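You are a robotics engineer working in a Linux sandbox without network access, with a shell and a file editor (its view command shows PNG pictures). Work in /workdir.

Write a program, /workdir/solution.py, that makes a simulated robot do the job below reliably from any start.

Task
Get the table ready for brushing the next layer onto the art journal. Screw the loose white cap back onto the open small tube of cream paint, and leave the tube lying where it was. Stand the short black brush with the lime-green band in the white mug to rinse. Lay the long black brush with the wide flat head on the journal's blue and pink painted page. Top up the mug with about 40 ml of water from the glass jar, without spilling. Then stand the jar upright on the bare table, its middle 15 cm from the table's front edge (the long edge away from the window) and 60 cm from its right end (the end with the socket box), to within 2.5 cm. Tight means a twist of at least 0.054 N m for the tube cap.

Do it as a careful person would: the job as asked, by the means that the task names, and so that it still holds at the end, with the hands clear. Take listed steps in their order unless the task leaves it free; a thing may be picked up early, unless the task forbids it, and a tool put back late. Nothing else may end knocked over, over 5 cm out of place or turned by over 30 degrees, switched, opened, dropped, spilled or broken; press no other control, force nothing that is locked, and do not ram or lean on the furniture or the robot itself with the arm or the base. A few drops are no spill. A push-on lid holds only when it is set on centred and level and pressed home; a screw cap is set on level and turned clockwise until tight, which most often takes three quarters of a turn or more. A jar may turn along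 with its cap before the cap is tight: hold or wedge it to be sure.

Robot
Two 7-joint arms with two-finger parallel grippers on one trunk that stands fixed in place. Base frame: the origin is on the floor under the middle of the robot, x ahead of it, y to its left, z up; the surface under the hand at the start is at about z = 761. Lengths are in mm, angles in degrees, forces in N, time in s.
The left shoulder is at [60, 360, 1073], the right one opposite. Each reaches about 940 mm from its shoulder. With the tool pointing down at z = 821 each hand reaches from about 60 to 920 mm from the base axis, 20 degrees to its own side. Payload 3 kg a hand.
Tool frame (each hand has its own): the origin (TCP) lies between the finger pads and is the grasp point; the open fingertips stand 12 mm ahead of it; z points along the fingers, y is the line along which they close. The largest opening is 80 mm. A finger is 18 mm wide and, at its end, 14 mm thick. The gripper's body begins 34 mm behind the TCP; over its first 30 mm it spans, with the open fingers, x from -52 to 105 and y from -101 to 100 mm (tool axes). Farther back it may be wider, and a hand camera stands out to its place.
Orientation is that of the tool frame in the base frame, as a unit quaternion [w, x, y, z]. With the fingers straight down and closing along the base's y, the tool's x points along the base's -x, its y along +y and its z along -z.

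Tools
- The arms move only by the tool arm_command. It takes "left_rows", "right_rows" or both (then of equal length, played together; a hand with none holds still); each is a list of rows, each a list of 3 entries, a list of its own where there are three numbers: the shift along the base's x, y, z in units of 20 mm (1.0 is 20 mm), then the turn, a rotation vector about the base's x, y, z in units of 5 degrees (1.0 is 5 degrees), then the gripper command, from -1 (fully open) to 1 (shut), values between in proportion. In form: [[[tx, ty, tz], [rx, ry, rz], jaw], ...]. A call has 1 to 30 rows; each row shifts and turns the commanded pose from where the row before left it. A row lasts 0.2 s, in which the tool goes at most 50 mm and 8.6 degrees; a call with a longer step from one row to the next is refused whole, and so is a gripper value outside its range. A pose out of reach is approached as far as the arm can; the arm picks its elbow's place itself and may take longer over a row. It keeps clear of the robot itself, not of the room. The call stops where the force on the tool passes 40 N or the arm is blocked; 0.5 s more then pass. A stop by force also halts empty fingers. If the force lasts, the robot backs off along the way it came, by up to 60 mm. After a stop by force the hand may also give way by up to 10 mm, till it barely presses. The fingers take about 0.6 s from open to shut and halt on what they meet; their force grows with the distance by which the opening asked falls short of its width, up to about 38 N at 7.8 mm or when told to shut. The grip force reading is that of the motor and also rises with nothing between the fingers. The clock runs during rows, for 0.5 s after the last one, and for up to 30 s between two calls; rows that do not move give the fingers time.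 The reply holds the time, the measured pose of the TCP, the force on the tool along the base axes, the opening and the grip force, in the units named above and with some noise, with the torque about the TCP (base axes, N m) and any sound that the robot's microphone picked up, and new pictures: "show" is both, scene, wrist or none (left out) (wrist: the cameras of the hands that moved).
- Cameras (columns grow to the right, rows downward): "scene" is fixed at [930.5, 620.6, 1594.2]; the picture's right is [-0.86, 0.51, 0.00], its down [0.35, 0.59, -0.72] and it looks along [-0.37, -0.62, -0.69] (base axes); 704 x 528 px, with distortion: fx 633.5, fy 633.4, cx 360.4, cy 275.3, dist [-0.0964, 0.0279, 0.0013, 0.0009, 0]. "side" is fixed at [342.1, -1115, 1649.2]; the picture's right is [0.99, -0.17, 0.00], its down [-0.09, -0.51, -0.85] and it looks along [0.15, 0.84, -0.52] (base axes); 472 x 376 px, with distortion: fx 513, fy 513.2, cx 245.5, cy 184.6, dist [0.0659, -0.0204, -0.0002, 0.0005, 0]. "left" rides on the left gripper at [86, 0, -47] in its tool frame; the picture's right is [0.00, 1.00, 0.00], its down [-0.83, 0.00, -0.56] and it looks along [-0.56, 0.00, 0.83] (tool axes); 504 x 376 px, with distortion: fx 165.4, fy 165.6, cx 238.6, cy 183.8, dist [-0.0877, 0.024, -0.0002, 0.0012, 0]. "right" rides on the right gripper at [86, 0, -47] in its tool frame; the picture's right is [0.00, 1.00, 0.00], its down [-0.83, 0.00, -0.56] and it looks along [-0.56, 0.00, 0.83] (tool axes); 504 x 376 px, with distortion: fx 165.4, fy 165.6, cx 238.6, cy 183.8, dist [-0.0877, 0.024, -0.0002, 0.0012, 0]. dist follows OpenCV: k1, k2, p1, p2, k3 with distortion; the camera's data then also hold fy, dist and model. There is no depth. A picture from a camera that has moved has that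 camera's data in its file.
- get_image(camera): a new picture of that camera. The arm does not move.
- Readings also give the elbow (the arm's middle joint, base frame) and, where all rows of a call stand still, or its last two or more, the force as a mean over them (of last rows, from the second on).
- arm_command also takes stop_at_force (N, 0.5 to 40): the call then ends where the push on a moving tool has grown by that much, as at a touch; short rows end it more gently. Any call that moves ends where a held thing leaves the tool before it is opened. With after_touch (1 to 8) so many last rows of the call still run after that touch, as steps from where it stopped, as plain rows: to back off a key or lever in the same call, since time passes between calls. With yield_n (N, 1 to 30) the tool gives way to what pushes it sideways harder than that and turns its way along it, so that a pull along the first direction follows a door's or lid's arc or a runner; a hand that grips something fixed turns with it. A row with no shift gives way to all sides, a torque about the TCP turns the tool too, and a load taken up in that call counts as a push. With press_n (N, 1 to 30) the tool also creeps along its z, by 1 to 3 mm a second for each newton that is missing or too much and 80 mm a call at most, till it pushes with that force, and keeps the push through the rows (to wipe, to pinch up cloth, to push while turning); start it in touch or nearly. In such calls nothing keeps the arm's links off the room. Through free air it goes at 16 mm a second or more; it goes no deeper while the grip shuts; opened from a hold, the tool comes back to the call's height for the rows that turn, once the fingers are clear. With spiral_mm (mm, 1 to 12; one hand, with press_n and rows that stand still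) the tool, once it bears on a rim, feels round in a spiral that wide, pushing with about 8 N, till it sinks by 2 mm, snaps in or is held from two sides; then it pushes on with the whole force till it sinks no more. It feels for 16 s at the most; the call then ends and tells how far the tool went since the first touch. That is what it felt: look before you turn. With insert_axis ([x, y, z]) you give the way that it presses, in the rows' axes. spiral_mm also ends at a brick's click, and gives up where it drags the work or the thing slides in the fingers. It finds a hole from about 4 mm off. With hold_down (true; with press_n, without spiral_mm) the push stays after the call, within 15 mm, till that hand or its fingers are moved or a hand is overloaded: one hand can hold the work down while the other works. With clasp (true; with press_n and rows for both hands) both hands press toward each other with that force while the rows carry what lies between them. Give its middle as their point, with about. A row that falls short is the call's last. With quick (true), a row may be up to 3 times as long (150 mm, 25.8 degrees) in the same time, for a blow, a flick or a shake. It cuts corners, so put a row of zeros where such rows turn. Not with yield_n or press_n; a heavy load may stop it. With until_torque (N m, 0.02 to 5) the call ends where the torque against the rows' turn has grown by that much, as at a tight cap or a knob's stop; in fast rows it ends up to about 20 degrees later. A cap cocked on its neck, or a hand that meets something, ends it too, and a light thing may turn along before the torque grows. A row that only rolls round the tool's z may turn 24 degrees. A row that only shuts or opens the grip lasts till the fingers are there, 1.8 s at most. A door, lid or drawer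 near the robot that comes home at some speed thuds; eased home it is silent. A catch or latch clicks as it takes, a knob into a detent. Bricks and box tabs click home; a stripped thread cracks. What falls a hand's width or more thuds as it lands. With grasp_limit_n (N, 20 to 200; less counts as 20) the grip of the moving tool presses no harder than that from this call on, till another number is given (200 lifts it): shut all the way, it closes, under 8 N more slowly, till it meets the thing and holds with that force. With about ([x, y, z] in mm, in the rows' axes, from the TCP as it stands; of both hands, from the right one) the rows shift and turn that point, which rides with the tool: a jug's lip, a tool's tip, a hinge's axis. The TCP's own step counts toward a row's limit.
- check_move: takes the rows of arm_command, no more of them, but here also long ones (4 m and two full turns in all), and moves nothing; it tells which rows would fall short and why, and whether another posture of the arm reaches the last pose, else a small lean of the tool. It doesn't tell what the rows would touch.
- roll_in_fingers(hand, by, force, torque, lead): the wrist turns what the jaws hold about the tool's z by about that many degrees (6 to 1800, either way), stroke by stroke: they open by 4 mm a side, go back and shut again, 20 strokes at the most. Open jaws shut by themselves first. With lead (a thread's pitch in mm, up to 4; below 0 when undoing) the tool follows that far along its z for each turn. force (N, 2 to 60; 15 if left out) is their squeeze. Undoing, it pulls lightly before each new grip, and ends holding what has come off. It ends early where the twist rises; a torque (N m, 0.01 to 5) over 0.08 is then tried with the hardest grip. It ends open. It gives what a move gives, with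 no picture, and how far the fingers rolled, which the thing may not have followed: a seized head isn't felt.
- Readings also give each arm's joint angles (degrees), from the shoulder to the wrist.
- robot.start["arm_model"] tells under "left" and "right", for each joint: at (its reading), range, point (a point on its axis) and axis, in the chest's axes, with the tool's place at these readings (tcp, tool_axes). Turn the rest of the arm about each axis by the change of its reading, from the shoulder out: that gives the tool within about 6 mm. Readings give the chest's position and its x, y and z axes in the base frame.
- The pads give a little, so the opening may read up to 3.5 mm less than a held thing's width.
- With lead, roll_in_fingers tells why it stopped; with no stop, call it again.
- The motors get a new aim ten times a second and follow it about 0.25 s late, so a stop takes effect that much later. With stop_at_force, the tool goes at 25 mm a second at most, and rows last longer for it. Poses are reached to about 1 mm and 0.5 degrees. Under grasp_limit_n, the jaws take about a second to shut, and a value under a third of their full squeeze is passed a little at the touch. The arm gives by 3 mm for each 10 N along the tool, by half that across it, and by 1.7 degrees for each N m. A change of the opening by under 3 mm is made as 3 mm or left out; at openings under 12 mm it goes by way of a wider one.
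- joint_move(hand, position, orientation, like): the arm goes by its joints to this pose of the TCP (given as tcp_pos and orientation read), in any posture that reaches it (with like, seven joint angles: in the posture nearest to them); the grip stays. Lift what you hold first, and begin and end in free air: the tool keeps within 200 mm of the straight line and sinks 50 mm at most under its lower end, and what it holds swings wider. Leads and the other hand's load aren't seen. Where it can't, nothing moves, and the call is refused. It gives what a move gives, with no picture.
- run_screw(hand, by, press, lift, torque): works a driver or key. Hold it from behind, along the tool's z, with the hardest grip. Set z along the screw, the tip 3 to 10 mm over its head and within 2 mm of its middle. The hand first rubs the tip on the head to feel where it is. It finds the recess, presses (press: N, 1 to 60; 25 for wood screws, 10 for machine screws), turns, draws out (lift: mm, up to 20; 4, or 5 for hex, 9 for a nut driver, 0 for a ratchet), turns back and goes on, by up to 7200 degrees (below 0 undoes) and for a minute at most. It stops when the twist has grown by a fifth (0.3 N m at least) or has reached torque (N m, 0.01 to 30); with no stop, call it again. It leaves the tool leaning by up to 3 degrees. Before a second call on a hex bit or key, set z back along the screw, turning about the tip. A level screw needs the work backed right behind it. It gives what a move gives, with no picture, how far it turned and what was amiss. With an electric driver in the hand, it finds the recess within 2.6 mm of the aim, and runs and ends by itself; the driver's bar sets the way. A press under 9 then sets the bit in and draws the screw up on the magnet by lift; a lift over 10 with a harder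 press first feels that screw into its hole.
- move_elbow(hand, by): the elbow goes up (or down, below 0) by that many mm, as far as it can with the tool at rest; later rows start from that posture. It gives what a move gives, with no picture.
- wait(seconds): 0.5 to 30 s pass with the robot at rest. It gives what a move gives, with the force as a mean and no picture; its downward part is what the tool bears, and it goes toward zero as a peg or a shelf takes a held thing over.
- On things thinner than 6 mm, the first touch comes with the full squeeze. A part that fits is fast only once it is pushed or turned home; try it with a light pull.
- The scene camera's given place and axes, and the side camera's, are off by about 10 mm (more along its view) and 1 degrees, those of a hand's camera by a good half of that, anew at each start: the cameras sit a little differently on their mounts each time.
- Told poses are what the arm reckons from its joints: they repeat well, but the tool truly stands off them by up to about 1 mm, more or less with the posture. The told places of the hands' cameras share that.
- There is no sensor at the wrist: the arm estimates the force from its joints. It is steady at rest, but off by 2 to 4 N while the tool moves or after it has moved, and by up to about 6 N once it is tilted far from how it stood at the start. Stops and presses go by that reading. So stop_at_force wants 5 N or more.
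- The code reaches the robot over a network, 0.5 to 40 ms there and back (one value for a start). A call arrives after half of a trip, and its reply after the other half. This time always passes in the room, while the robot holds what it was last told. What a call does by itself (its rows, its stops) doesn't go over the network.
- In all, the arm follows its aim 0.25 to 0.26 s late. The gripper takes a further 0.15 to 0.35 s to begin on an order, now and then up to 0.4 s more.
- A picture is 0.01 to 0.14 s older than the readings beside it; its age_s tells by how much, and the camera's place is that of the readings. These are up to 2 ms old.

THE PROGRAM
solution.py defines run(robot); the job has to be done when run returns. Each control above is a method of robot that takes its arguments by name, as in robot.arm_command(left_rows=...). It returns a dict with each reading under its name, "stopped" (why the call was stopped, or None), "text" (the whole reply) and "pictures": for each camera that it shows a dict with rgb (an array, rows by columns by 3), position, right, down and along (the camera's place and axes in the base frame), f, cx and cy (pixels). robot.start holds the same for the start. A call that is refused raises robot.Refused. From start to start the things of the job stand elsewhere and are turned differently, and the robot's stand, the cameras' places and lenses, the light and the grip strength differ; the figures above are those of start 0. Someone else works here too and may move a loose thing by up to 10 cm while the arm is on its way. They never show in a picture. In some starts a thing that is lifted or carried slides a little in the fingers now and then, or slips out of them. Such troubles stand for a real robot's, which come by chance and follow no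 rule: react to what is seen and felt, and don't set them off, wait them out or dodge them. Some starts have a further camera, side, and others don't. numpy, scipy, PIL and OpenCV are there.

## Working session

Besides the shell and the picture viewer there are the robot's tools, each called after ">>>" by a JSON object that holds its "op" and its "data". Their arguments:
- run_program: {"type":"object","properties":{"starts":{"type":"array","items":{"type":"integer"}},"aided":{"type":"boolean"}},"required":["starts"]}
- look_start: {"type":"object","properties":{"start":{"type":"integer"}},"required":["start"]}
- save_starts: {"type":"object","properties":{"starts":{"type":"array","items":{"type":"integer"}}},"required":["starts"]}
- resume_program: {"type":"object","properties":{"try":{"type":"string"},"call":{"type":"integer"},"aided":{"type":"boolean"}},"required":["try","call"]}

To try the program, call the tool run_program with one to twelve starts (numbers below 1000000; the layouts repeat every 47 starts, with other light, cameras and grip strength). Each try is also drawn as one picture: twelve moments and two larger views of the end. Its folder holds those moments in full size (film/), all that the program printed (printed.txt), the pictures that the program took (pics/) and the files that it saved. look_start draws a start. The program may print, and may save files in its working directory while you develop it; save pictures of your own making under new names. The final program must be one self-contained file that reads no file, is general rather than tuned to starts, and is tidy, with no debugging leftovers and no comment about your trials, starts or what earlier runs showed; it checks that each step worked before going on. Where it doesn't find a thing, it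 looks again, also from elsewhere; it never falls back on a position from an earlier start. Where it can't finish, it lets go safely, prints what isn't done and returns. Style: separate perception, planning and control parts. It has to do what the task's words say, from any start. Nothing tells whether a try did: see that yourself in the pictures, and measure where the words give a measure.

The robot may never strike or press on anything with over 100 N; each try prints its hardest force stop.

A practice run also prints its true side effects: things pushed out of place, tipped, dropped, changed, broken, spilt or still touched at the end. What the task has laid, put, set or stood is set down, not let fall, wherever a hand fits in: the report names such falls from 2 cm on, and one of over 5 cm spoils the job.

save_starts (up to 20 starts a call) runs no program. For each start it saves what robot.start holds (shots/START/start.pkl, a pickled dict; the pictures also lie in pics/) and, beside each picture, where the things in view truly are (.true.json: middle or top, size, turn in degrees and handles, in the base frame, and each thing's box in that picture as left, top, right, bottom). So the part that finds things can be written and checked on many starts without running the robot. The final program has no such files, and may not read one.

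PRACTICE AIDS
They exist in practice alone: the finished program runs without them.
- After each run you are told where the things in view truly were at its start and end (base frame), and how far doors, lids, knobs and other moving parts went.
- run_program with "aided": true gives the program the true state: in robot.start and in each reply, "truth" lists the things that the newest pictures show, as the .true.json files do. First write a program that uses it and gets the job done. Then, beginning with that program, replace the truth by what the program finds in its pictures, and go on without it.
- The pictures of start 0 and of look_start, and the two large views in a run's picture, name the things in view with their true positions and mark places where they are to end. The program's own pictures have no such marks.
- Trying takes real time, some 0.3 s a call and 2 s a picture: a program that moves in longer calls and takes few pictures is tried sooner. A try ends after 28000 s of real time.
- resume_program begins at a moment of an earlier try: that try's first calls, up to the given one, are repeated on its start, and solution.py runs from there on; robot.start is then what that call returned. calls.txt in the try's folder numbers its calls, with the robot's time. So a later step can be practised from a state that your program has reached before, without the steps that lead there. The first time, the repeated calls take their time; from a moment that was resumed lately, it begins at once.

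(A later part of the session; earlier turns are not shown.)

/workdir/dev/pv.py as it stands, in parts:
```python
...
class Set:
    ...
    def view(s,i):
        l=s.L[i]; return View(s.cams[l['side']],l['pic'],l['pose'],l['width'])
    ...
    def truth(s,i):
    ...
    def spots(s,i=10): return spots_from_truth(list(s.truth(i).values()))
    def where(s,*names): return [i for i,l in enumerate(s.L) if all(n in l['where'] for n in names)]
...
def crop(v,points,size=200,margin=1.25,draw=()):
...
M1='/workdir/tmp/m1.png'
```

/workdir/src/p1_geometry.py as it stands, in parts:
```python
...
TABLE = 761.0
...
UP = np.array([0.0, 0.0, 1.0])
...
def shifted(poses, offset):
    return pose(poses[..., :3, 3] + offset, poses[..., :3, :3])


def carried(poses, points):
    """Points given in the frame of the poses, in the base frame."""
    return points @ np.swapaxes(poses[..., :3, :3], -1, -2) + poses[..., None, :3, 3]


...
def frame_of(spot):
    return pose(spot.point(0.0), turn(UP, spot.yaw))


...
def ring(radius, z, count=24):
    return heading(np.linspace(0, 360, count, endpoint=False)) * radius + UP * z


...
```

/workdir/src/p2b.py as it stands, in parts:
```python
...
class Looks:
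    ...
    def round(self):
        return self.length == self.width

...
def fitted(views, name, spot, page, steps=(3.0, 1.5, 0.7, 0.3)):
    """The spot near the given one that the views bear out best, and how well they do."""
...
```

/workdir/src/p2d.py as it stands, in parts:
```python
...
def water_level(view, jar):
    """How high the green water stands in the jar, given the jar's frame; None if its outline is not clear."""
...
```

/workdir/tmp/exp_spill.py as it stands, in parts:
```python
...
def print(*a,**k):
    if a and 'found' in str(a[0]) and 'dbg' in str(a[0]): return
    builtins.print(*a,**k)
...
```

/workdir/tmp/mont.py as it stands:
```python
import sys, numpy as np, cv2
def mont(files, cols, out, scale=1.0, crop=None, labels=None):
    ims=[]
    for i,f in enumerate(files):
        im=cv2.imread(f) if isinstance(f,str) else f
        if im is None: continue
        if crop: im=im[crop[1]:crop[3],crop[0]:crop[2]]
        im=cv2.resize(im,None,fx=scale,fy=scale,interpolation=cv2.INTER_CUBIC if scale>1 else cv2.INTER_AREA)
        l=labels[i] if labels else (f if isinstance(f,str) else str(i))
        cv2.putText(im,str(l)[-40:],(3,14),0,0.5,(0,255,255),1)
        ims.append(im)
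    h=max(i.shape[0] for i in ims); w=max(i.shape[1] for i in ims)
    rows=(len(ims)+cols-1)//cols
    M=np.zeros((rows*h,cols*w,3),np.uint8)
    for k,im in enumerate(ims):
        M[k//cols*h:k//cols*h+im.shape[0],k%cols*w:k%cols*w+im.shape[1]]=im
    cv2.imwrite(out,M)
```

```bash
cd /workdir; cat src/p4_control.py
```

```text
# ======================================================================================
# Control
# ======================================================================================

SURVEY_HEIGHT = 245.0
SURVEY = {"left": [(410, 250, 0, -20, 0), (560, 110, -45, -12, 0), (650, 350, -20, -12, 0), (740, 110, 35, -10, 0),
                   (800, 200, 20, 25, 180)],
          "right": [(400, -190, 0, -22, 0), (400, -450, -80, -10, 0), (640, -330, -20, -12, 0), (570, -70, 45, -12, 0),
                    (760, -90, 70, -5, 0), (800, -260, 0, 25, 180)]}
SECOND_SURVEY = {"left": [(380, 420, -30, -15, 0), (400, 60, -20, -25, 0), (620, 230, 40, -20, 0), (760, 300, -40, 0, 0),
                          (790, 50, -15, 20, 180)],
                 "right": [(380, -330, 30, -15, 0), (520, -520, -20, -20, 0), (560, -200, -30, -20, 0), (740, -420, 40, 0, 0),
                           (800, -130, 15, 20, 180)]}
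ATTEMPTS, TRIES = 10, 5
GENTLE_GRIP, FULL_GRIP = 20, 200
POUR_TOLERANCE = 11.0


class Mishap(Exception):
    """Something went otherwise than planned; the step may be tried again."""


class Refusal(Mishap):
    """The robot did not accept a call, and nothing has moved."""


@dataclass
class Load:
    """What a hand holds: its name, its width, where it sits in the hand and whether it has slid far from there."""
    name: str
    width: float
    held: np.ndarray = None
    slid: bool = False


class Hand:
    """One arm with its gripper and camera."""

    def __init__(self, robot, readings, side):
        self.robot, self.readings, self.side = robot, readings, side
        chest = pose(readings["chest position"], np.transpose(readings["chest axes"]))
        self.arm = Arm(readings["arm_model"][side], chest, side)
        self.jaw = -1.0
        self.load = None
        self.parked = False

    def reading(self, name):
        return np.asarray(self.readings[f"{self.side}_{name}"], float)

    @property
    def pose(self):
        return pose(self.reading("tcp_pos"), Rotation.from_quat(np.roll(self.reading("orientation"), -1)).as_matrix())

    @property
    def posture(self):
        return np.radians(self.reading("joint angles"))

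    @property
    def width(self):
        return float(self.reading("grip_width"))

    def call(self, control, **arguments):
        try:
            reply = getattr(self.robot, control)(**arguments)
        except self.robot.Refused as refusal:
            raise Refusal(f"{control} was refused: {refusal}") from refusal
        self.readings.update(reply)
        if "left the tool" in (reply.get("stopped") or ""):
            self.readings.update(self.robot.wait(seconds=1.5))
            self.check_load()
            raise Mishap(reply["stopped"])
        self.check_load()
        return reply

    def check_load(self):
        """Notices a load that has left the fingers, or that they have caught again where it is narrower."""
        load = self.load
        if load and self.width < 0.6 * load.width - 1:
            self.load = None
            raise Mishap(f"the {load.name} slipped out of the fingers")
        if load and self.width < load.width - 6:
            self.load = replace(load, width=self.width, slid=True)
            raise Mishap(f"the {load.name} slid in the fingers")

    def command(self, rows, **options):
        return self.call("arm_command", **{f"{self.side}_rows": rows}, **options)["stopped"]

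    def stay(self, count, **options):
        return self.command([[[0, 0, 0], [0, 0, 0], self.jaw]] * count, **options)

    def rows_through(self, poses):
        poses = np.array([self.pose, *poses])
        return [[(shift / 20).tolist(), (spin / 5).tolist(), self.jaw] for shift, spin in zip(*difference(poses[:-1], poses[1:]))]

    def can_play(self, poses):
        return "every row is in reach" in self.call("check_move", **{f"{self.side}_rows": self.rows_through(poses)})["text"]

    def play(self, poses, **options):
        """Goes through the poses, one in each row; gives the reason if it was stopped."""
        self.parked, rows = False, self.rows_through(poses)
        for first in range(0, len(rows), 30):
            stopped = self.command(rows[first:first + 30], **options)
            if stopped:
                return stopped
        return None

    def glide(self, *goals, shift=45.0, spin=8.0):
        """Goes along straight lines through the goals, by at most this shift and spin in a row."""
        stopped = self.play(eased_steps([self.pose, *goals], shift, spin))
        miss, twist = map(np.linalg.norm, difference(self.pose, goals[-1]))
        if stopped or miss > 12 or twist > 5:
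            raise Mishap(stopped or f"the {self.side} hand fell short of its goal")

    def feel(self, goal, slow, force=6.0):
        """Goes to the goal, slowly for the last part, and stops at a touch. Gives the distance that was left."""
        shift = difference(self.pose, goal)[0]
        stages = [(shifted(goal, -unit(shift) * slow), 5.0)] if np.linalg.norm(shift) > slow + 3 else []
        for stage, step in stages + [(goal, 1.5)]:
            if self.play(eased_steps([self.pose, stage], step, 2.0), stop_at_force=force):
                break
        return float(difference(self.pose, goal)[0] @ unit(shift))

    def move_joints(self, goal, posture=None):
        self.parked = False
        posture = self.arm.postures(goal[None])[0][0] if posture is None else posture
        stopped = self.call("joint_move", hand=self.side, position=goal[:3, 3].tolist(), like=np.degrees(posture).tolist(),
                            orientation=np.roll(Rotation.from_matrix(goal[:3, :3]).as_quat(), 1).tolist())["stopped"]
        if stopped:
            raise Mishap(stopped)

    def swing(self, goal, posture=None):
        """Goes by the joints to a pose at travel height; where there is no direct way, by the parking pose."""
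        try:
            self.move_joints(goal, posture)
        except Refusal:
            self.move_joints(parking_pose(self.arm))
            self.move_joints(goal, posture)

    def open(self, width):
        self.load, self.jaw = None, float(np.clip(1 - width / 40, -1, 1))
        self.stay(3)

    def shut(self, limit=GENTLE_GRIP):
        self.jaw = 1.0
        if self.stay(3, grasp_limit_n=limit):
            self.stay(3)

    def rise(self):
        """Goes up clear of all things, straight or else away from the shoulder, then to travel height."""
        for slant in (0.0, 0.4):
            here = self.pose
            if here[2, 3] < TABLE + TRAVEL_HEIGHT - 20:
                outward = heading(yaw_of(here[:3, 3] - self.arm.shoulder))
                clear = shifted(here, (UP + slant * outward) * max(0.0, TABLE + 220 - here[2, 3]))
                self.play(eased_steps([here, clear, overhead(self.arm, clear, TABLE + TRAVEL_HEIGHT)], 45.0, 8.0))
            if self.pose[2, 3] > TABLE + TRAVEL_HEIGHT - 60:
                return
        raise Mishap(f"the {self.side} hand could not rise")

    def park(self):
        if not self.parked:
            self.rise()
            self.swing(parking_pose(self.arm))
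            self.parked = True

    def picture(self, pause):
        self.call("wait", seconds=pause)
        return self.robot.get_image(camera=self.side)["pictures"][self.side]


class Job:
    """The steps of the task. Each checks its result, and can be begun anew after a mishap."""

    def __init__(self, robot):
        readings = dict(robot.start)
        self.hands = {side: Hand(robot, readings, side) for side in SIDES}
        self.arms = {side: hand.arm for side, hand in self.hands.items()}
        self.scene = Scene()
        self.sight = Sight(self.scene)
        self.tube_home = None
        self.first_volume = None

    def persist(self, step):
        """Tries a step until it is done; after a mishap all is put down and the table is surveyed again."""
        for attempt in range(ATTEMPTS):
            try:
                if attempt or not self.scene.things:
                    self.put_all_down()
                    self.survey()
                step()
                return True
            except Mishap as mishap:
                print(f"trouble: {mishap}")
        return False

    def finish(self):
        """Leaves both hands empty and clear of the table."""
        for _ in range(TRIES):
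            try:
                self.put_all_down()
                for hand in self.hands.values():
                    hand.park()
                return
            except Mishap as mishap:
                print(f"trouble: {mishap}")

    def put_all_down(self):
        ways = {"cap": self.put_cap_down, "tube": self.put_tube_home, "jar": self.put_jar_at_goal,
                "short brush": self.lay_brush_aside, "long brush": self.lay_brush_aside}
        for hand in (self.hands["right"], self.hands["left"]):
            if hand.load:
                ways[hand.load.name](hand)

    # ---- looking and getting there

    def look(self, hand, pause=0.5):
        picture = hand.picture(pause)
        view = self.sight.view(hand.side, picture, hand.pose, hand.width)
        if hand.load and hand.load.name in BRUSH_LENGTH:
            view.blank(carried(hand.pose, brush_hull(hand.load.name, hand.load.held)))
        return view

    def survey(self):
        views = []
        for tour in (SURVEY, SECOND_SURVEY):
            for side, stops in tour.items():
                views += self.look_around(self.hands[side], stops)
            missing = self.sight.take_in(views)
            if not missing:
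                return
        raise Mishap("not found: " + ", ".join(missing))

    def look_around(self, hand, stops):
        self.make_way_for(hand)
        views = []
        for x, y, yaw, pitch, roll in stops:
            goal = pose([x, y, TABLE + SURVEY_HEIGHT], tool_axes(yaw, pitch, roll))
            if not views or roll:
                hand.rise()
                hand.swing(overhead(hand.arm, goal, TABLE + TRAVEL_HEIGHT))
            if not views:
                hand.open(80)
            hand.glide(goal)
            views.append(self.look(hand))
        return views

    def make_way_for(self, hand):
        for other in self.hands.values():
            if other is not hand and not other.load:
                other.park()

    def enter(self, route, name):
        """Brings the route's hand to the first pose of the route, in the planned posture."""
        if route is None:
            raise Mishap(f"there is no safe way for the {name}")
        hand = self.hands[route.side]
        self.make_way_for(hand)
        hand.rise()
        hand.swing(route.poses["entry"], route.postures["entry"])
        return hand

    def close_in(self, name, plan):
        """Comes down to just over a thing, looking on the way; plans anew if something has been moved.

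        Gives the hand, the route and the shift and turn by which the thing was found off its planned place.
        """
        for _ in range(TRIES):
            planned, route = dict(self.scene.things), plan()
            hand, views = self.enter(route, name), []
            if not hand.load:
                hand.open(route.opening)
            for stage in [stage for stage in ("entry", "above", "near") if stage in route.poses]:
                if views:
                    hand.glide(route.poses[stage])
                views.append(self.look(hand))
                if not self.sight.follow(name, views) and stage != "entry":
                    raise Mishap(f"the {name} is no longer where it was")
                if any(spot.differs(planned[other]) for other, spot in self.scene.things.items()):
                    break
            else:
                return hand, route, displacement(name, planned[name], self.scene.things[name])
        raise Mishap(f"the {name} could not be approached")

    def fetch(self, name, plan, least, most):
        """Takes a round thing or the tube, checks its width and lifts it; gives the hand and its route."""
        hand, route, correction = self.close_in(name, plan)
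        near, final, lifted = (correction @ route.poses[stage] for stage in ("near", "final", "lifted"))
        hand.glide(near, between(near, final, 0.2), shift=15.0)
        if hand.feel(final, slow=6) > 3:
            hand.glide(near, shift=15.0)
            raise Mishap(f"the fingers met something on the way to the {name}")
        hand.shut()
        width = hand.width
        if not least < width < most:
            hand.open(route.opening)
            hand.glide(near, shift=15.0)
            raise Mishap(f"the fingers closed to {width:.0f} mm on the {name}")
        if name == "jar":
            hand.shut(FULL_GRIP)
        spot, hand.load = self.scene.things.pop(name), Load(name, width, route.notes.get("held"))
        if name == "tube" and self.tube_home is None:
            self.tube_home = spot
        hand.glide(lifted, shift=10.0)
        return hand, route

    def confirm(self, name, hand, expected, reach, views):
        """Checks that a thing that has been let go is seen where it should be."""
        self.scene.things[name] = expected
        if not self.sight.follow(name, views) or self.scene.things[name].distance(expected) > reach:
            raise Mishap(f"the {name} is not where it was put")

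    # ---- the cap

    def cap_tube(self):
        scene, turner, holder = self.scene, self.hands["right"], self.hands["left"]
        if scene.capped:
            if scene.things["tube"].differs(self.tube_home, 12, 10):
                self.shift_tube_home()
            return
        if self.tube_home is not None and plan_tube_grip(holder.arm, scene) is None:
            self.shift_tube_home()
        _, route = self.fetch("cap", lambda: plan_cap_grip(turner.arm, scene), 30, 38)
        turner.glide(route.poses["waiting"], shift=25.0)
        _, route = self.fetch("tube", lambda: plan_tube_grip(holder.arm, scene), 30, 46)
        turner.check_load()
        holder.glide(*(route.poses[stage] for stage in ("turned", "tipped", "shown")), shift=20.0, spin=5.0)
        self.set_cap_on_neck(turner, holder)
        self.screw_on(turner, holder)
        self.put_tube_home(holder)

    def set_cap_on_neck(self, turner, holder):
        """Looks at the neck from three sides and lowers the cap onto it."""
        guess = carried(holder.pose, NECK_IN_HAND[None])[0]
        stops, views = neck_viewpoints(guess), []
        turner.glide(shifted(turner.pose, UP * (stops[0, 2, 3] + 25 - turner.pose[2, 3])), shifted(stops[0], UP * 25), shift=30.0)
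        for stop in stops:
            turner.glide(stop)
            views.append(self.look(turner))
        holder.check_load()
        neck = find_neck(views, guess)
        if neck is None:
            raise Mishap("the tube's neck cannot be made out")
        touching = pose(neck + UP * (CAP_GRIP_HEIGHT - 1.5), CAPPING_AXES)
        turner.glide(shifted(touching, UP * 16), shifted(touching, UP * 7), shift=12.0)
        gap = turner.feel(shifted(touching, -UP * 12), slow=19)
        print("  dbg cap", np.round(neck - guess, 1), round(gap, 1))
        turner.stay(5, press_n=6)

    def screw_on(self, turner, holder):
        cap, height, turner.load = turner.load, turner.pose[2, 3], None
        reply = turner.call("roll_in_fingers", hand=turner.side, by=720, force=20, torque=CAP_TORQUE, lead=CAP_LEAD)
        print("  dbg roll", reply["fingers rolled"], round(height - turner.pose[2, 3], 1), reply["stopped"])
        if "torque" not in (reply["stopped"] or "") or reply["fingers rolled"] < 250:
            turner.call("roll_in_fingers", hand=turner.side, by=-720, force=20, lead=-CAP_LEAD)
            turner.shut()
            turner.load = cap
            turner.glide(shifted(turner.pose, UP * 30), shift=5.0)
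            raise Mishap("the cap did not run down its thread")
        self.scene.capped = True
        turner.open(70)
        turner.glide(shifted(turner.pose, UP * 40))
        holder.check_load()

    def put_cap_down(self, hand):
        waiting = waiting_pose(self.scene)
        height = max(hand.pose[2, 3] + 30, waiting[2, 3])
        hand.glide(shifted(hand.pose, UP * 30), shifted(waiting, UP * (height - waiting[2, 3])), waiting, shift=25.0)
        hand.feel(shifted(waiting, UP * (TABLE + CAP_GRIP_HEIGHT - waiting[2, 3])), slow=10)
        hand.open(56)
        hand.glide(waiting)

    def shift_tube_home(self):
        self.put_tube_home(self.fetch("tube", lambda: plan_tube_shift(self.arms, self.scene, self.tube_home), 30, 46)[0])

    def put_tube_home(self, hand):
        self.make_way_for(hand)
        route = plan_tube_return(hand.arm, self.scene, hand.pose, hand.posture, hand.load.held, self.tube_home)
        if route is None:
            raise Mishap("there is no safe way to lay the tube down")
        hand.glide(*(route.poses[stage] for stage in ("tipped", "turned", "near")), shift=20.0, spin=5.0)
        hand.feel(shifted(route.poses["final"], -UP * 2), slow=16)
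        hand.open(66)
        hand.glide(route.poses["near"], shift=20.0)
        hand.glide(shifted(route.poses["near"], UP * 60))
        self.confirm("tube", hand, self.tube_home, 12, [self.look(hand)])

    # ---- the brushes

    def fetch_brush(self, name, plan):
        """Takes a lying brush. A slanting pinch may only turn it towards the fingers; then it is pinched again."""
        for _ in range(TRIES):
            hand, route, _ = self.close_in(name, plan)
            (grip,), (held,), (to_journal,) = brush_grip(self.scene, name, route.notes["shape"][None])
            self.reach_beside_brush(hand, grip, to_journal)
            height = hand.pose[2, 3]
            hand.shut()
            print("  dbg", name, route.side, route.notes["shape"], "w", hand.width, "rise", round(hand.pose[2, 3] - height, 1))
            if 2.5 < hand.width < 20 and hand.pose[2, 3] - height < 1.5:
                hand.load = Load(name, hand.width, held)
                del self.scene.things[name]
                hand.glide(shifted(hand.pose, UP * 40), shift=12.0)
                return hand
            hand.open(route.opening)
            hand.glide(route.poses["near"], route.poses["above"], shift=20.0)
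            self.sight.follow(name, [self.look(hand)])
        raise Mishap(f"the fingers did not get hold of the {name}")

    @staticmethod
    def reach_beside_brush(hand, grip, to_journal):
        """Lowers the fingertips till they touch; close to the journal, they feel for the gap beside it."""
        for remaining in range(TRIES if to_journal.any() else 0, -1, -1):
            hand.glide(shifted(grip, UP * 22), shifted(grip, UP * 16), shift=12.0)
            gap = hand.feel(shifted(grip, -UP * 4), slow=20, force=5.0) - 4
            print("  dbg gap", round(gap, 1), to_journal.round(1))
            if gap < 3 or not remaining:
                return
            grip = shifted(grip, to_journal * (-1.3 if gap > 7 else 0.9))
            hand.glide(shifted(hand.pose, UP * 10))

    def lay_brush(self, hand, route, correction):
        name = hand.load.name
        near, final = correction @ route.poses["near"], correction @ route.poses["final"]
        hand.glide(near)
        hand.feel(final, slow=14)
        hand.open(route.opening)
        hand.glide(near, shift=20.0)
        hand.glide(shifted(near, UP * 80))
        laid = correction @ frame_of(Spot(*route.notes["middle"][:2], route.notes["yaw"]))
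        self.confirm(name, hand, Spot(*laid[:2, 3], yaw_of(laid[:3, 0])), 30, [self.look(hand)])

    def lay_brush_aside(self, hand):
        route = plan_laying_aside(hand.arm, self.scene, hand.load.name, hand.load.held)
        self.enter(route, hand.load.name).glide(route.poses["above"])
        self.lay_brush(hand, route, np.eye(4))

    def stand_short_brush(self):
        scene = self.scene
        if scene.standing_brush is not None:
            return
        sides = rate_leaning_sides(self.arms, scene)
        if plan_short_brush_grip(self.arms, scene, sides) is None:
            self.lay_brush_aside(self.fetch_brush("short brush", lambda: plan_any_brush_grip(self.arms, scene, "short brush")))
        hand = self.fetch_brush("short brush", lambda: plan_short_brush_grip(self.arms, scene, sides))
        _, route, correction = self.close_in("mug", lambda: plan_standing(hand.arm, scene, hand.load.held, sides))
        near, final, clear, away, aside = (correction @ route.poses[stage] for stage in ("near", "final", "clear", "away", "aside"))
        hand.glide(near)
        gap = hand.feel(final, slow=8)
        print("  dbg stand", route.notes["azimuth"], route.notes["lean"], round(gap, 1), hand.width)
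        if gap > 15:
            hand.glide(near, shift=15.0)
            raise Mishap("the short brush did not go down into the mug")
        hand.open(route.opening)
        hand.glide(clear, shift=8.0)
        views = [self.look(hand)]
        hand.glide(away, aside)
        scene.standing_brush = find_standing_brush(views + [self.look(hand)], scene.things["mug"], 0.48)
        if scene.standing_brush is None:
            raise Mishap("the short brush is not seen in the mug")

    def lay_long_brush(self):
        scene = self.scene
        hand = self.fetch_brush("long brush", lambda: plan_long_brush_grip(self.arms, scene))
        _, route, correction = self.close_in("page", lambda: plan_laying_on_page(hand.arm, scene, hand.load.held))
        self.lay_brush(hand, route, correction)
        route = plan_head_touch(self.arms, scene)
        if route:
            hand = self.enter(route, "long brush")
            hand.open(0)
            hand.glide(route.poses["above"], route.poses["near"])
            print("  dbg touch", round(hand.feel(route.poses["final"], slow=20, force=5.0), 1))
            hand.glide(route.poses["above"], shift=20.0)
            self.confirm("long brush", hand, scene.things["long brush"], 25, [self.look(hand)])

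    # ---- the water

    def pour_and_set_jar(self):
        """Pours and stands the jar in its place, then looks how much has run out; pours again if it was too little."""
        scene, lag, volume = self.scene, 0.0, self.water_in_jar()
        self.first_volume = self.first_volume or volume
        for _ in range(TRIES):
            owed = POUR_ML - (self.first_volume - volume)
            print("  dbg owed", round(owed, 1), round(volume, 1), round(lag, 1))
            if owed < POUR_TOLERANCE:
                if scene.things["jar"].distance(scene.jar_goal) > 12:
                    self.move_jar_to_goal()
                return
            tilts = pouring_tilts(volume, owed)
            self.pour(tilts + lag)
            before, volume = volume, self.water_in_jar()
            lag += 0.6 * tilt_shortfall(before, tilts, before - volume)
        raise Mishap("too little water has run out")

    def water_in_jar(self):
        """How much the standing jar holds, from pictures taken straight down into it."""
        hand, route, correction = self.close_in("jar", lambda: plan_look_into_jar(self.arms, self.scene))
        levels = []
        for step in (30, 15, 0):
            hand.glide(shifted(correction @ route.poses["final"], UP * step))
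            view = self.look(hand, 1.0)
            jar = fitted([view], "jar", self.scene.things["jar"], None)[0]
            levels.append(water_level(view, shifted(frame_of(jar), UP * TABLE)))
        hand.glide(route.poses["above"])
        print("  dbg levels", np.round(np.array(levels, float), 1))
        if levels.count(None) > 1:
            raise Mishap("the water in the jar cannot be made out")
        return jar_volume(0.0, np.median([level for level in levels if level]))

    def move_jar_to_goal(self):
        self.put_jar_at_goal(self.fetch("jar", lambda: plan_jar_fetching(self.arms, self.scene), 55, 68)[0])

    def pour(self, tilts):
        scene = self.scene
        if plan_pouring(self.arms, scene) is None:
            self.move_jar_to_goal()
        hand, route = self.fetch("jar", lambda: plan_pouring(self.arms, scene), 64, 76)
        mug = scene.things["mug"]
        self.check_mug(hand, mug)
        beside = displacement("mug", mug, scene.things["mug"]) @ route.poses["beside"]
        hand.glide(beside, shift=18.0, spin=4.0)
        try:
            self.tip_jar(hand, route, mug, tilts)
        finally:
            if hand.load:
                hand.glide(beside, shift=18.0, spin=4.0)
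        self.put_jar_at_goal(hand)

    def check_mug(self, hand, planned_mug):
        view = self.look(hand)
        hand.load.held = find_held_jar(view, hand.load.held)
        if not self.sight.follow("mug", [view]) or self.scene.things["mug"].distance(planned_mug) > 20:
            raise Mishap("the mug has been moved")

    def tip_jar(self, hand, route, planned_mug, tilts):
        """Tips the jar to just short of its brim, checks the mug, the grip and the reach once more, and pours briskly."""
        def holding(tilts, **where):
            return tipped_jar(self.scene, route.notes["direction"], np.array(tilts), hand.load.held, route.notes["aside"], **where)

        hand.glide(holding(LEANING_TILT, **LEANING), shift=12.0, spin=3.0)
        self.check_mug(hand, planned_mug)
        try:
            hand.glide(*holding(np.linspace(LEANING_TILT, tilts[0], 3)[1:]), shift=10.0, spin=2.5)
            hand.load.held = find_held_jar(self.look(hand), hand.load.held)
            print("  dbg pour", hand.side, hand.reading("grip_force"), (hand.load.held - route.notes["held"])[:3, 3].round(1))
            if not hand.can_play(holding(tilts[1:])) or hand.play(holding(tilts[1:])):
                raise Mishap("the arm could not make the pour")
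        finally:
            if hand.load:
                hand.glide(*holding(np.linspace(tilts[0], LEANING_TILT, 3)[:2]), holding(LEANING_TILT, **LEANING), shift=12.0, spin=4.0)

    def put_jar_at_goal(self, hand):
        """Carries the jar to its place; if it has slid or there is no safe way, stands it down where it is."""
        scene = self.scene
        route = not hand.load.slid and plan_jar_setting(hand.arm, scene, hand.pose, hand.posture, hand.load.held, scene.jar_goal)
        if not route:
            self.stand_jar(hand, shifted(hand.pose, UP * (TABLE + JAR_GRIP_HEIGHT - hand.pose[2, 3])))
            raise Mishap("the jar had to be stood down on the way")
        hand.glide(*(route.poses[stage] for stage in ("level", "midway", "above")), shift=20.0, spin=4.0)
        final = route.poses["final"] @ np.linalg.inv(hand.load.held) @ find_held_jar(self.look(hand), hand.load.held)
        hand.glide(shifted(final, UP * 20), shift=12.0, spin=4.0)
        self.stand_jar(hand, final)
        views = [self.look(hand)]
        hand.glide(route.poses["away"])
        self.confirm("jar", hand, scene.jar_goal, 12, views + [self.look(hand)])

    @staticmethod
    def stand_jar(hand, final):
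        """Lowers the jar till it touches, making sure of an early touch with more force, and lets it go."""
        if hand.feel(shifted(final, -UP * 8), slow=18, force=5.0) > 14:
            hand.feel(shifted(final, -UP * 8), slow=18, force=8.0)
        hand.open(80)
        hand.glide(backed_off(hand.pose), shift=12.0)


def run(robot):
    job = Job(robot)
    steps = {"screw the cap onto the tube": job.cap_tube,
             "stand the short brush in the mug": job.stand_short_brush,
             "lay the long brush on the page": job.lay_long_brush,
             "top up the mug and stand the jar in its place": job.pour_and_set_jar}
    undone = list(itertools.dropwhile(lambda task: job.persist(steps[task]), steps))
    job.finish()
    print("not done: " + "; ".join(undone) if undone else "all done")
```

```bash
cd /workdir; cat src/p1_geometry.py; cat dev/pv.py; cat tmp/t15.py
```

```text
"""Gets the table ready for the next layer of the art journal.

The file has four parts: shared geometry, perception (pictures to measurements), planning
(measurements to tool routes) and control (routes to robot calls, with a check after each step).
Lengths are in mm, angles in degrees, volumes in ml; poses are 4x4 matrices in the base frame.
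"""
import copy
import itertools
from dataclasses import dataclass, field, replace

import cv2
import numpy as np
from scipy import ndimage
from scipy.optimize import brentq, least_squares
from scipy.spatial import cKDTree
from scipy.spatial.transform import Rotation

# ======================================================================================
# The job, the things and shared geometry
# ======================================================================================

POUR_ML = 40.0
JAR_FROM_FRONT, JAR_FROM_RIGHT = 150.0, 600.0
CAP_TORQUE, CAP_LEAD = 0.1, 3.0
TABLE = 761.0

CAP_RADIUS, CAP_HEIGHT = 18.0, 19.0
TUBE_LENGTH, TUBE_RADIUS, TUBE_SLOPE = 132.0, 17.5, 7.5
MUG_RADIUS, MUG_BORE, MUG_HEIGHT, MUG_FLOOR, MUG_HANDLE = 43.0, 39.0, 97.0, 7.0, 76.0
JAR_RADIUS, JAR_NECK, JAR_HEIGHT = 35.5, 31.5, 128.0
JAR_RINGS = ((29.3, 126.6, 1.5), (31.6, 118.8, 1.2), (31.1, 113.7, 1.4))
WATER_RADIUS = 33.0
JAR_BORE = ((4.0, 33.0), (94.0, 33.0), (111.0, 28.0), (128.0, 28.0))
PAGE_LENGTH, PAGE_WIDTH, PAGE_HEIGHT = 210.0, 148.0, 10.0
BRUSH_LENGTH = {"short brush": 174.0, "long brush": 230.0}
BRUSH_RADIUS = {"short brush": 3.5, "long brush": 5.0}

SIDES = ("left", "right")
UP = np.array([0.0, 0.0, 1.0])
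JAR_LIP = np.array([JAR_BORE[-1][1], 0.0, JAR_HEIGHT])
TOOL_DOWN = np.diag([-1.0, 1.0, -1.0])
CAMERA_ON_TOOL = np.array([86.0, 0.0, -47.0])


@dataclass(frozen=True)
class Spot:
    """Where a thing is on the table. The yaw points to its neck, bristles or handle."""
    x: float
    y: float
    yaw: float = 0.0

    @property
    def along(self):
        return heading(self.yaw)

    def point(self, z, ahead=0.0):
        return np.array([self.x, self.y, 0.0]) + np.multiply.outer(z, UP) + np.multiply.outer(ahead, self.along)

    def distance(self, other):
        return float(np.hypot(self.x - other.x, self.y - other.y))

    def differs(self, other, reach=10.0, angle=15.0):
        return self.distance(other) > reach or abs(wrap(self.yaw - other.yaw)) > angle


@dataclass
class Scene:
    """All that is known of the table."""
    things: dict = field(default_factory=dict)
    clutter: np.ndarray = None
    capped: bool = False
    standing_brush: np.ndarray = None
    jar_goal: Spot = None


def unit(v):
    v = np.asarray(v, float)
    return v / np.maximum(np.linalg.norm(v, axis=-1, keepdims=True), 1e-9)


def wrap(degrees):
    return (degrees + 180.0) % 360.0 - 180.0


def heading(yaw):
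    a = np.radians(yaw)
    return np.stack([np.cos(a), np.sin(a), np.zeros_like(a)], -1)


def yaw_of(v):
    return np.degrees(np.arctan2(v[..., 1], v[..., 0]))


def rotation(vector):
    """Rotation matrices from rotation vectors in degrees."""
    vector = np.asarray(vector, float)
    return Rotation.from_rotvec(np.radians(vector).reshape(-1, 3)).as_matrix().reshape(vector.shape + (3,))


def rotation_vector(matrix):
    return np.degrees(Rotation.from_matrix(matrix.reshape(-1, 3, 3)).as_rotvec()).reshape(matrix.shape[:-1])


def turn(axis, degrees):
    return rotation(np.asarray(axis, float) * np.asarray(degrees, float)[..., None])


def tool_axes(yaw=0.0, pitch=0.0, roll=0.0):
    """Fingers down, then leant towards the yaw by the pitch. At roll 0 the camera trails."""
    return turn(UP, yaw) @ turn([0, -1, 0], pitch) @ TOOL_DOWN @ turn(UP, roll)


def pose(position, axes):
    position = np.asarray(position, float)
    result = np.zeros(np.broadcast_shapes(position.shape[:-1], axes.shape[:-2]) + (4, 4))
    result[..., :3, :3], result[..., :3, 3], result[..., 3, 3] = axes, position, 1.0
    return result


def shifted(poses, offset):
    return pose(poses[..., :3, 3] + offset, poses[..., :3, :3])


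def carried(poses, points):
    """Points given in the frame of the poses, in the base frame."""
    return points @ np.swapaxes(poses[..., :3, :3], -1, -2) + poses[..., None, :3, 3]


def difference(a, b):
    """The shift and the rotation vector that lead from pose a to pose b."""
    return b[..., :3, 3] - a[..., :3, 3], rotation_vector(b[..., :3, :3] @ np.swapaxes(a[..., :3, :3], -1, -2))


def between(a, b, share):
    shift, spin = difference(a, b)
    return pose(a[..., :3, 3] + shift * share, rotation(spin * share) @ a[..., :3, :3])


def frame_of(spot):
    return pose(spot.point(0.0), turn(UP, spot.yaw))


def displacement(name, planned, found):
    """The move that takes a thing from its planned to its found spot; the turn of a round thing does not matter."""
    if name in ("cap", "mug", "jar"):
        found = replace(found, yaw=planned.yaw)
    return frame_of(found) @ np.linalg.inv(frame_of(planned))


def on_page(page, points, margin=0.0):
    local = (points[..., :2] - [page.x, page.y]) @ turn(UP, page.yaw)[:2, :2]
    return (np.abs(local) < [PAGE_LENGTH / 2 + margin, PAGE_WIDTH / 2 + margin]).all(-1)


def combinations(*choices):
    """One array for each list of choices; together they run through every combination."""
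    return [grid.ravel() for grid in np.meshgrid(*map(np.asarray, choices), indexing="ij")]


def ring(radius, z, count=24):
    return heading(np.linspace(0, 360, count, endpoint=False)) * radius + UP * z


class Grid:
    """A square lattice over the table; rows run along x and columns along y."""

    def __init__(self, x0, x1, y0, y1, step):
        self.origin, self.step = np.array([x0, y0], float), step
        self.shape = (int((x1 - x0) / step) + 1, int((y1 - y0) / step) + 1)

    @classmethod
    def around(cls, spot, reach, step):
        return cls(spot.x - reach, spot.x + reach, spot.y - reach, spot.y + reach, step)

    def points(self, z):
        xy = np.moveaxis(np.indices(self.shape), 0, -1) * self.step + self.origin
        return np.dstack([xy, np.full(self.shape, float(z))])

    def place(self, row, column):
        return np.stack([row, column], -1) * self.step + self.origin

    def cells(self, points):
        index = np.rint((points[..., :2] - self.origin) / self.step).astype(np.int32)
        return index[..., 0].clip(0, self.shape[0] - 1), index[..., 1].clip(0, self.shape[1] - 1)


CLUTTER_GRID = Grid(160, 1120, -720, 720, 4.0)


import sys,pickle,os,time,glob,warnings
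os.environ['OMP_NUM_THREADS']='1'; os.environ['OPENBLAS_NUM_THREADS']='1'
sys.path.insert(0,'/workdir/tmp')
from lg import looks,calls,rundir,index,sheet
from mont import mont
__name__='pv'; sys.modules.setdefault('pv',sys.modules.get('pv'))
for f in ['p1_geometry.py']+sorted(os.path.basename(x) for x in glob.glob('/workdir/src/p2?.py')):
    exec(compile(open('/workdir/src/'+f).read(),f,'exec'))
exec(compile(open('/workdir/src/p3_planning.py').read(),'p3','exec')); exec(open('/workdir/dev/truthscene.py').read())
np.set_printoptions(linewidth=220,suppress=True,precision=2)
RUNS=['15_5','17_11','17_16','17_30','23_47','23_49','23_54','23_56','23_60','23_66']
class Set:
    def __init__(s,run,fresh=False):
        s.run=run; s.L=looks(run); s.cams={'left':Camera(),'right':Camera()}
        f=f'/workdir/tmp/cal_{run}.pkl'
        if os.path.exists(f) and not fresh:
            d=pickle.load(open(f,'rb')); s.table=d['table']
            for k in s.cams: s.cams[k].mount,s.cams[k].cast=d[k]
        else:
            V=[s.view(i) for i in range(11)]; calibrate(V); balance_colours(V); s.table=761
            pickle.dump({'table':s.table}|{k:(c.mount,c.cast) for k,c in s.cams.items()},open(f,'wb'))
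        s.log=calls(run)
    def view(s,i):
        l=s.L[i]; return View(s.cams[l['side']],l['pic'],l['pose'],l['width'])
    def survey(s): return [s.view(i) for i in range(11)]
    def truth(s,i):
        T={}
        for c,n,k,r in s.log:
            if c>s.L[i]['call']: break
            for t in r.get('truth') or []:
                n=t['name']
                if n=='tube cap' and not(33<max(t['size'])<40 and min(t['size'])>17 and sorted(t['size'])[1]>33): continue
                T[n]=t
        return T
    def spots(s,i=10): return spots_from_truth(list(s.truth(i).values()))
    def where(s,*names): return [i for i,l in enumerate(s.L) if all(n in l['where'] for n in names)]
def show(x): return np.ascontiguousarray(np.nan_to_num(np.exp(x[...,:3])-12).clip(0,255).astype(np.uint8)[...,::-1])
def bgr(v): return np.ascontiguousarray((np.exp(v.raw)-12).clip(0,255).astype(np.uint8)[...,::-1])
def top(x): return np.ascontiguousarray(x[::-1,::-1])
def heat(x,lo,hi): return cv2.applyColorMap((np.nan_to_num((x-lo)/(hi-lo)).clip(0,1)*255).astype(np.uint8),cv2.COLORMAP_TURBO)
def crop(v,points,size=200,margin=1.25,draw=()):
    uv=v.project(np.asarray(points,float).reshape(-1,3)); uv=uv[np.isfinite(uv[:,0])]
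    if not len(uv): return np.zeros((size,size,3),np.uint8)
    c=(uv.max(0)+uv.min(0))/2; h=min(260,max(8,np.ptp(uv,axis=0).max()/2*margin)); k=size/2/h
    M=np.array([[k,0,size/2-k*c[0]],[0,k,size/2-k*c[1]]]); im=cv2.warpAffine(bgr(v),M,(size,size),flags=cv2.INTER_CUBIC)
    for pts,col in draw:
        for p in v.project(np.asarray(pts,float).reshape(-1,3)):
            if np.isfinite(p[0]) and abs(p).max()<2000: cv2.circle(im,tuple(np.rint((M@[*p,1])).astype(int).tolist()),1,col,-1)
    return im
M1='/workdir/tmp/m1.png'
import sys; sys.path.insert(0,'/workdir/dev')
from pv import *
warnings.simplefilter('ignore')
ims=[];lab=[]
for r in sys.argv[1:]:
  S=Set(r)
  for i in S.where('water_in_hand')[:6]:
    tool=S.L[i]['pose']; p=min([76,83,90],key=lambda p:abs(p-np.degrees(np.arccos(-tool[2,2]))))
    v=S.view(i); h=find_held_jar(v,jar_grips(0.,float(p))); J=v.tool@np.linalg.inv(h); z=water_level(v,J)
    a,R=np.meshgrid(np.arange(-180,180,1.),np.arange(41,24,-.25)); P=carried(J,heading(-a)*R[...,None]+z*UP); c=v.colours(P)
    im=show(c); im[32,::20]=(0,0,255); g=heat(c[...,1]-c[...,0],-.2,.15); g[32,::20]=0
    print(r,i,p,round(z,1),J[:3,2].round(3)*57.3,(np.linalg.inv(h)[:3,3]-np.linalg.inv(jar_grips(0.,float(p)))[:3,3]))
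    ims+=[np.vstack([im,g])]; lab+=[f'{r} {i} {z:.1f}']
mont(ims,3,M1,1.2,None,lab)
```

```bash
cd /workdir; cat > tmp/t30.py <<'EOF'
import sys; sys.path.insert(0,'/workdir/dev')
from pv import *
warnings.simplefilter('ignore')
ims=[];lab=[]
for r in sys.argv[1:]:
  S=Set(r)
  idx=[i for i in S.where('water_in_jar') if 'close_in' not in S.L[i]['where']]
  for i in idx[2::3]:
    v=S.view(i); T=S.truth(i); sp=S.spots(i)['jar']
    jar=fitted([v],'jar',sp,None)[0]; J=shifted(frame_of(jar),UP*TABLE); z=water_level(v,J)
    t=[t for n,t in T.items() if 'jar' in n][0]
    print(r,i,round(z,1),np.round([jar.x-sp.x,jar.y-sp.y],1),t, (v.centre-J[:3,3]).round(1))
    ims+=[crop(v,carried(J,ring(37,128)),380,1.05,[(carried(J,ring(33,z,12)),(0,0,255))])]; lab+=[f'{r} {i} {z:.1f}']
mont(ims,4,M1,1,None,lab)
EOF
python tmp/t30.py 28_0 28_11 28_49 28_50
```

```text
28_0 16 59.1 [-1.1 -0.4] {'name': 'water jar', 'centre': [872.0, -33.0, 825.0], 'size': [73.0, 71.0, 128.0], 'yaw': 26.0, 'tilt': 0, 'foot_top_z': [761.0, 889.0]} [ -3.5  -4.2 190.3]
28_0 42 56.7 [1.5 0.3] {'name': 'water jar', 'centre': [372.0, -149.0, 824.0], 'size': [73.0, 71.0, 128.0], 'yaw': -20.0, 'tilt': 0, 'foot_top_z': [760.0, 888.0]} [  2.3   5.8 191.3]
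28_0 57 46.3 [0.8 0. ] {'name': 'water jar', 'centre': [372.0, -147.0, 824.0], 'size': [73.0, 71.0, 128.0], 'yaw': -13.0, 'tilt': 0, 'foot_top_z': [760.0, 888.0]} [  1.5   4.1 191.4]
28_11 16 66.3 [0.  0.3] {'name': 'water jar', 'centre': [818.0, -267.0, 825.0], 'size': [73.0, 71.0, 128.0], 'yaw': 16.0, 'tilt': 0, 'foot_top_z': [761.0, 889.0]} [  0.9   0.5 175.8]
28_11 31 54.8 [1.1 1.1] {'name': 'water jar', 'centre': [373.0, -251.0, 824.0], 'size': [73.0, 71.0, 128.0], 'yaw': -49.0, 'tilt': 0, 'foot_top_z': [760.0, 888.0]} [ -1.4  -5.4 190.7]
28_49 16 61.0 [-0.4  1.1] {'name': 'water jar', 'centre': [689.0, -269.0, 825.0], 'size': [73.0, 71.0, 128.0], 'yaw': 54.0, 'tilt': 0, 'foot_top_z': [761.0, 889.0]} [ -4.3   6.  178.3]
28_49 31 49.0 [1.2 0.4] {'name': 'water jar', 'centre': [372.0, -197.0, 824.0], 'size': [73.0, 71.0, 128.0], 'yaw': 49.0, 'tilt': 0, 'foot_top_z': [760.0, 888.0]} [  9.   -1.4 179.6]
28_50 16 57.6 [ 1.1 -2.3] {'name': 'water jar', 'centre': [908.0, -140.0, 825.0], 'size': [73.0, 71.0, 128.0], 'yaw': 104.0, 'tilt': 0, 'foot_top_z': [761.0, 889.0]} [  0.1  -8.7 191. ]
28_50 31 44.9 [ 2.2 -0.4] {'name': 'water jar', 'centre': [370.0, -148.0, 824.0], 'size': [73.0, 71.0, 128.0], 'yaw': -170.0, 'tilt': 0, 'foot_top_z': [760.0, 888.0]} [  4.3  -0.3 186.5]
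```

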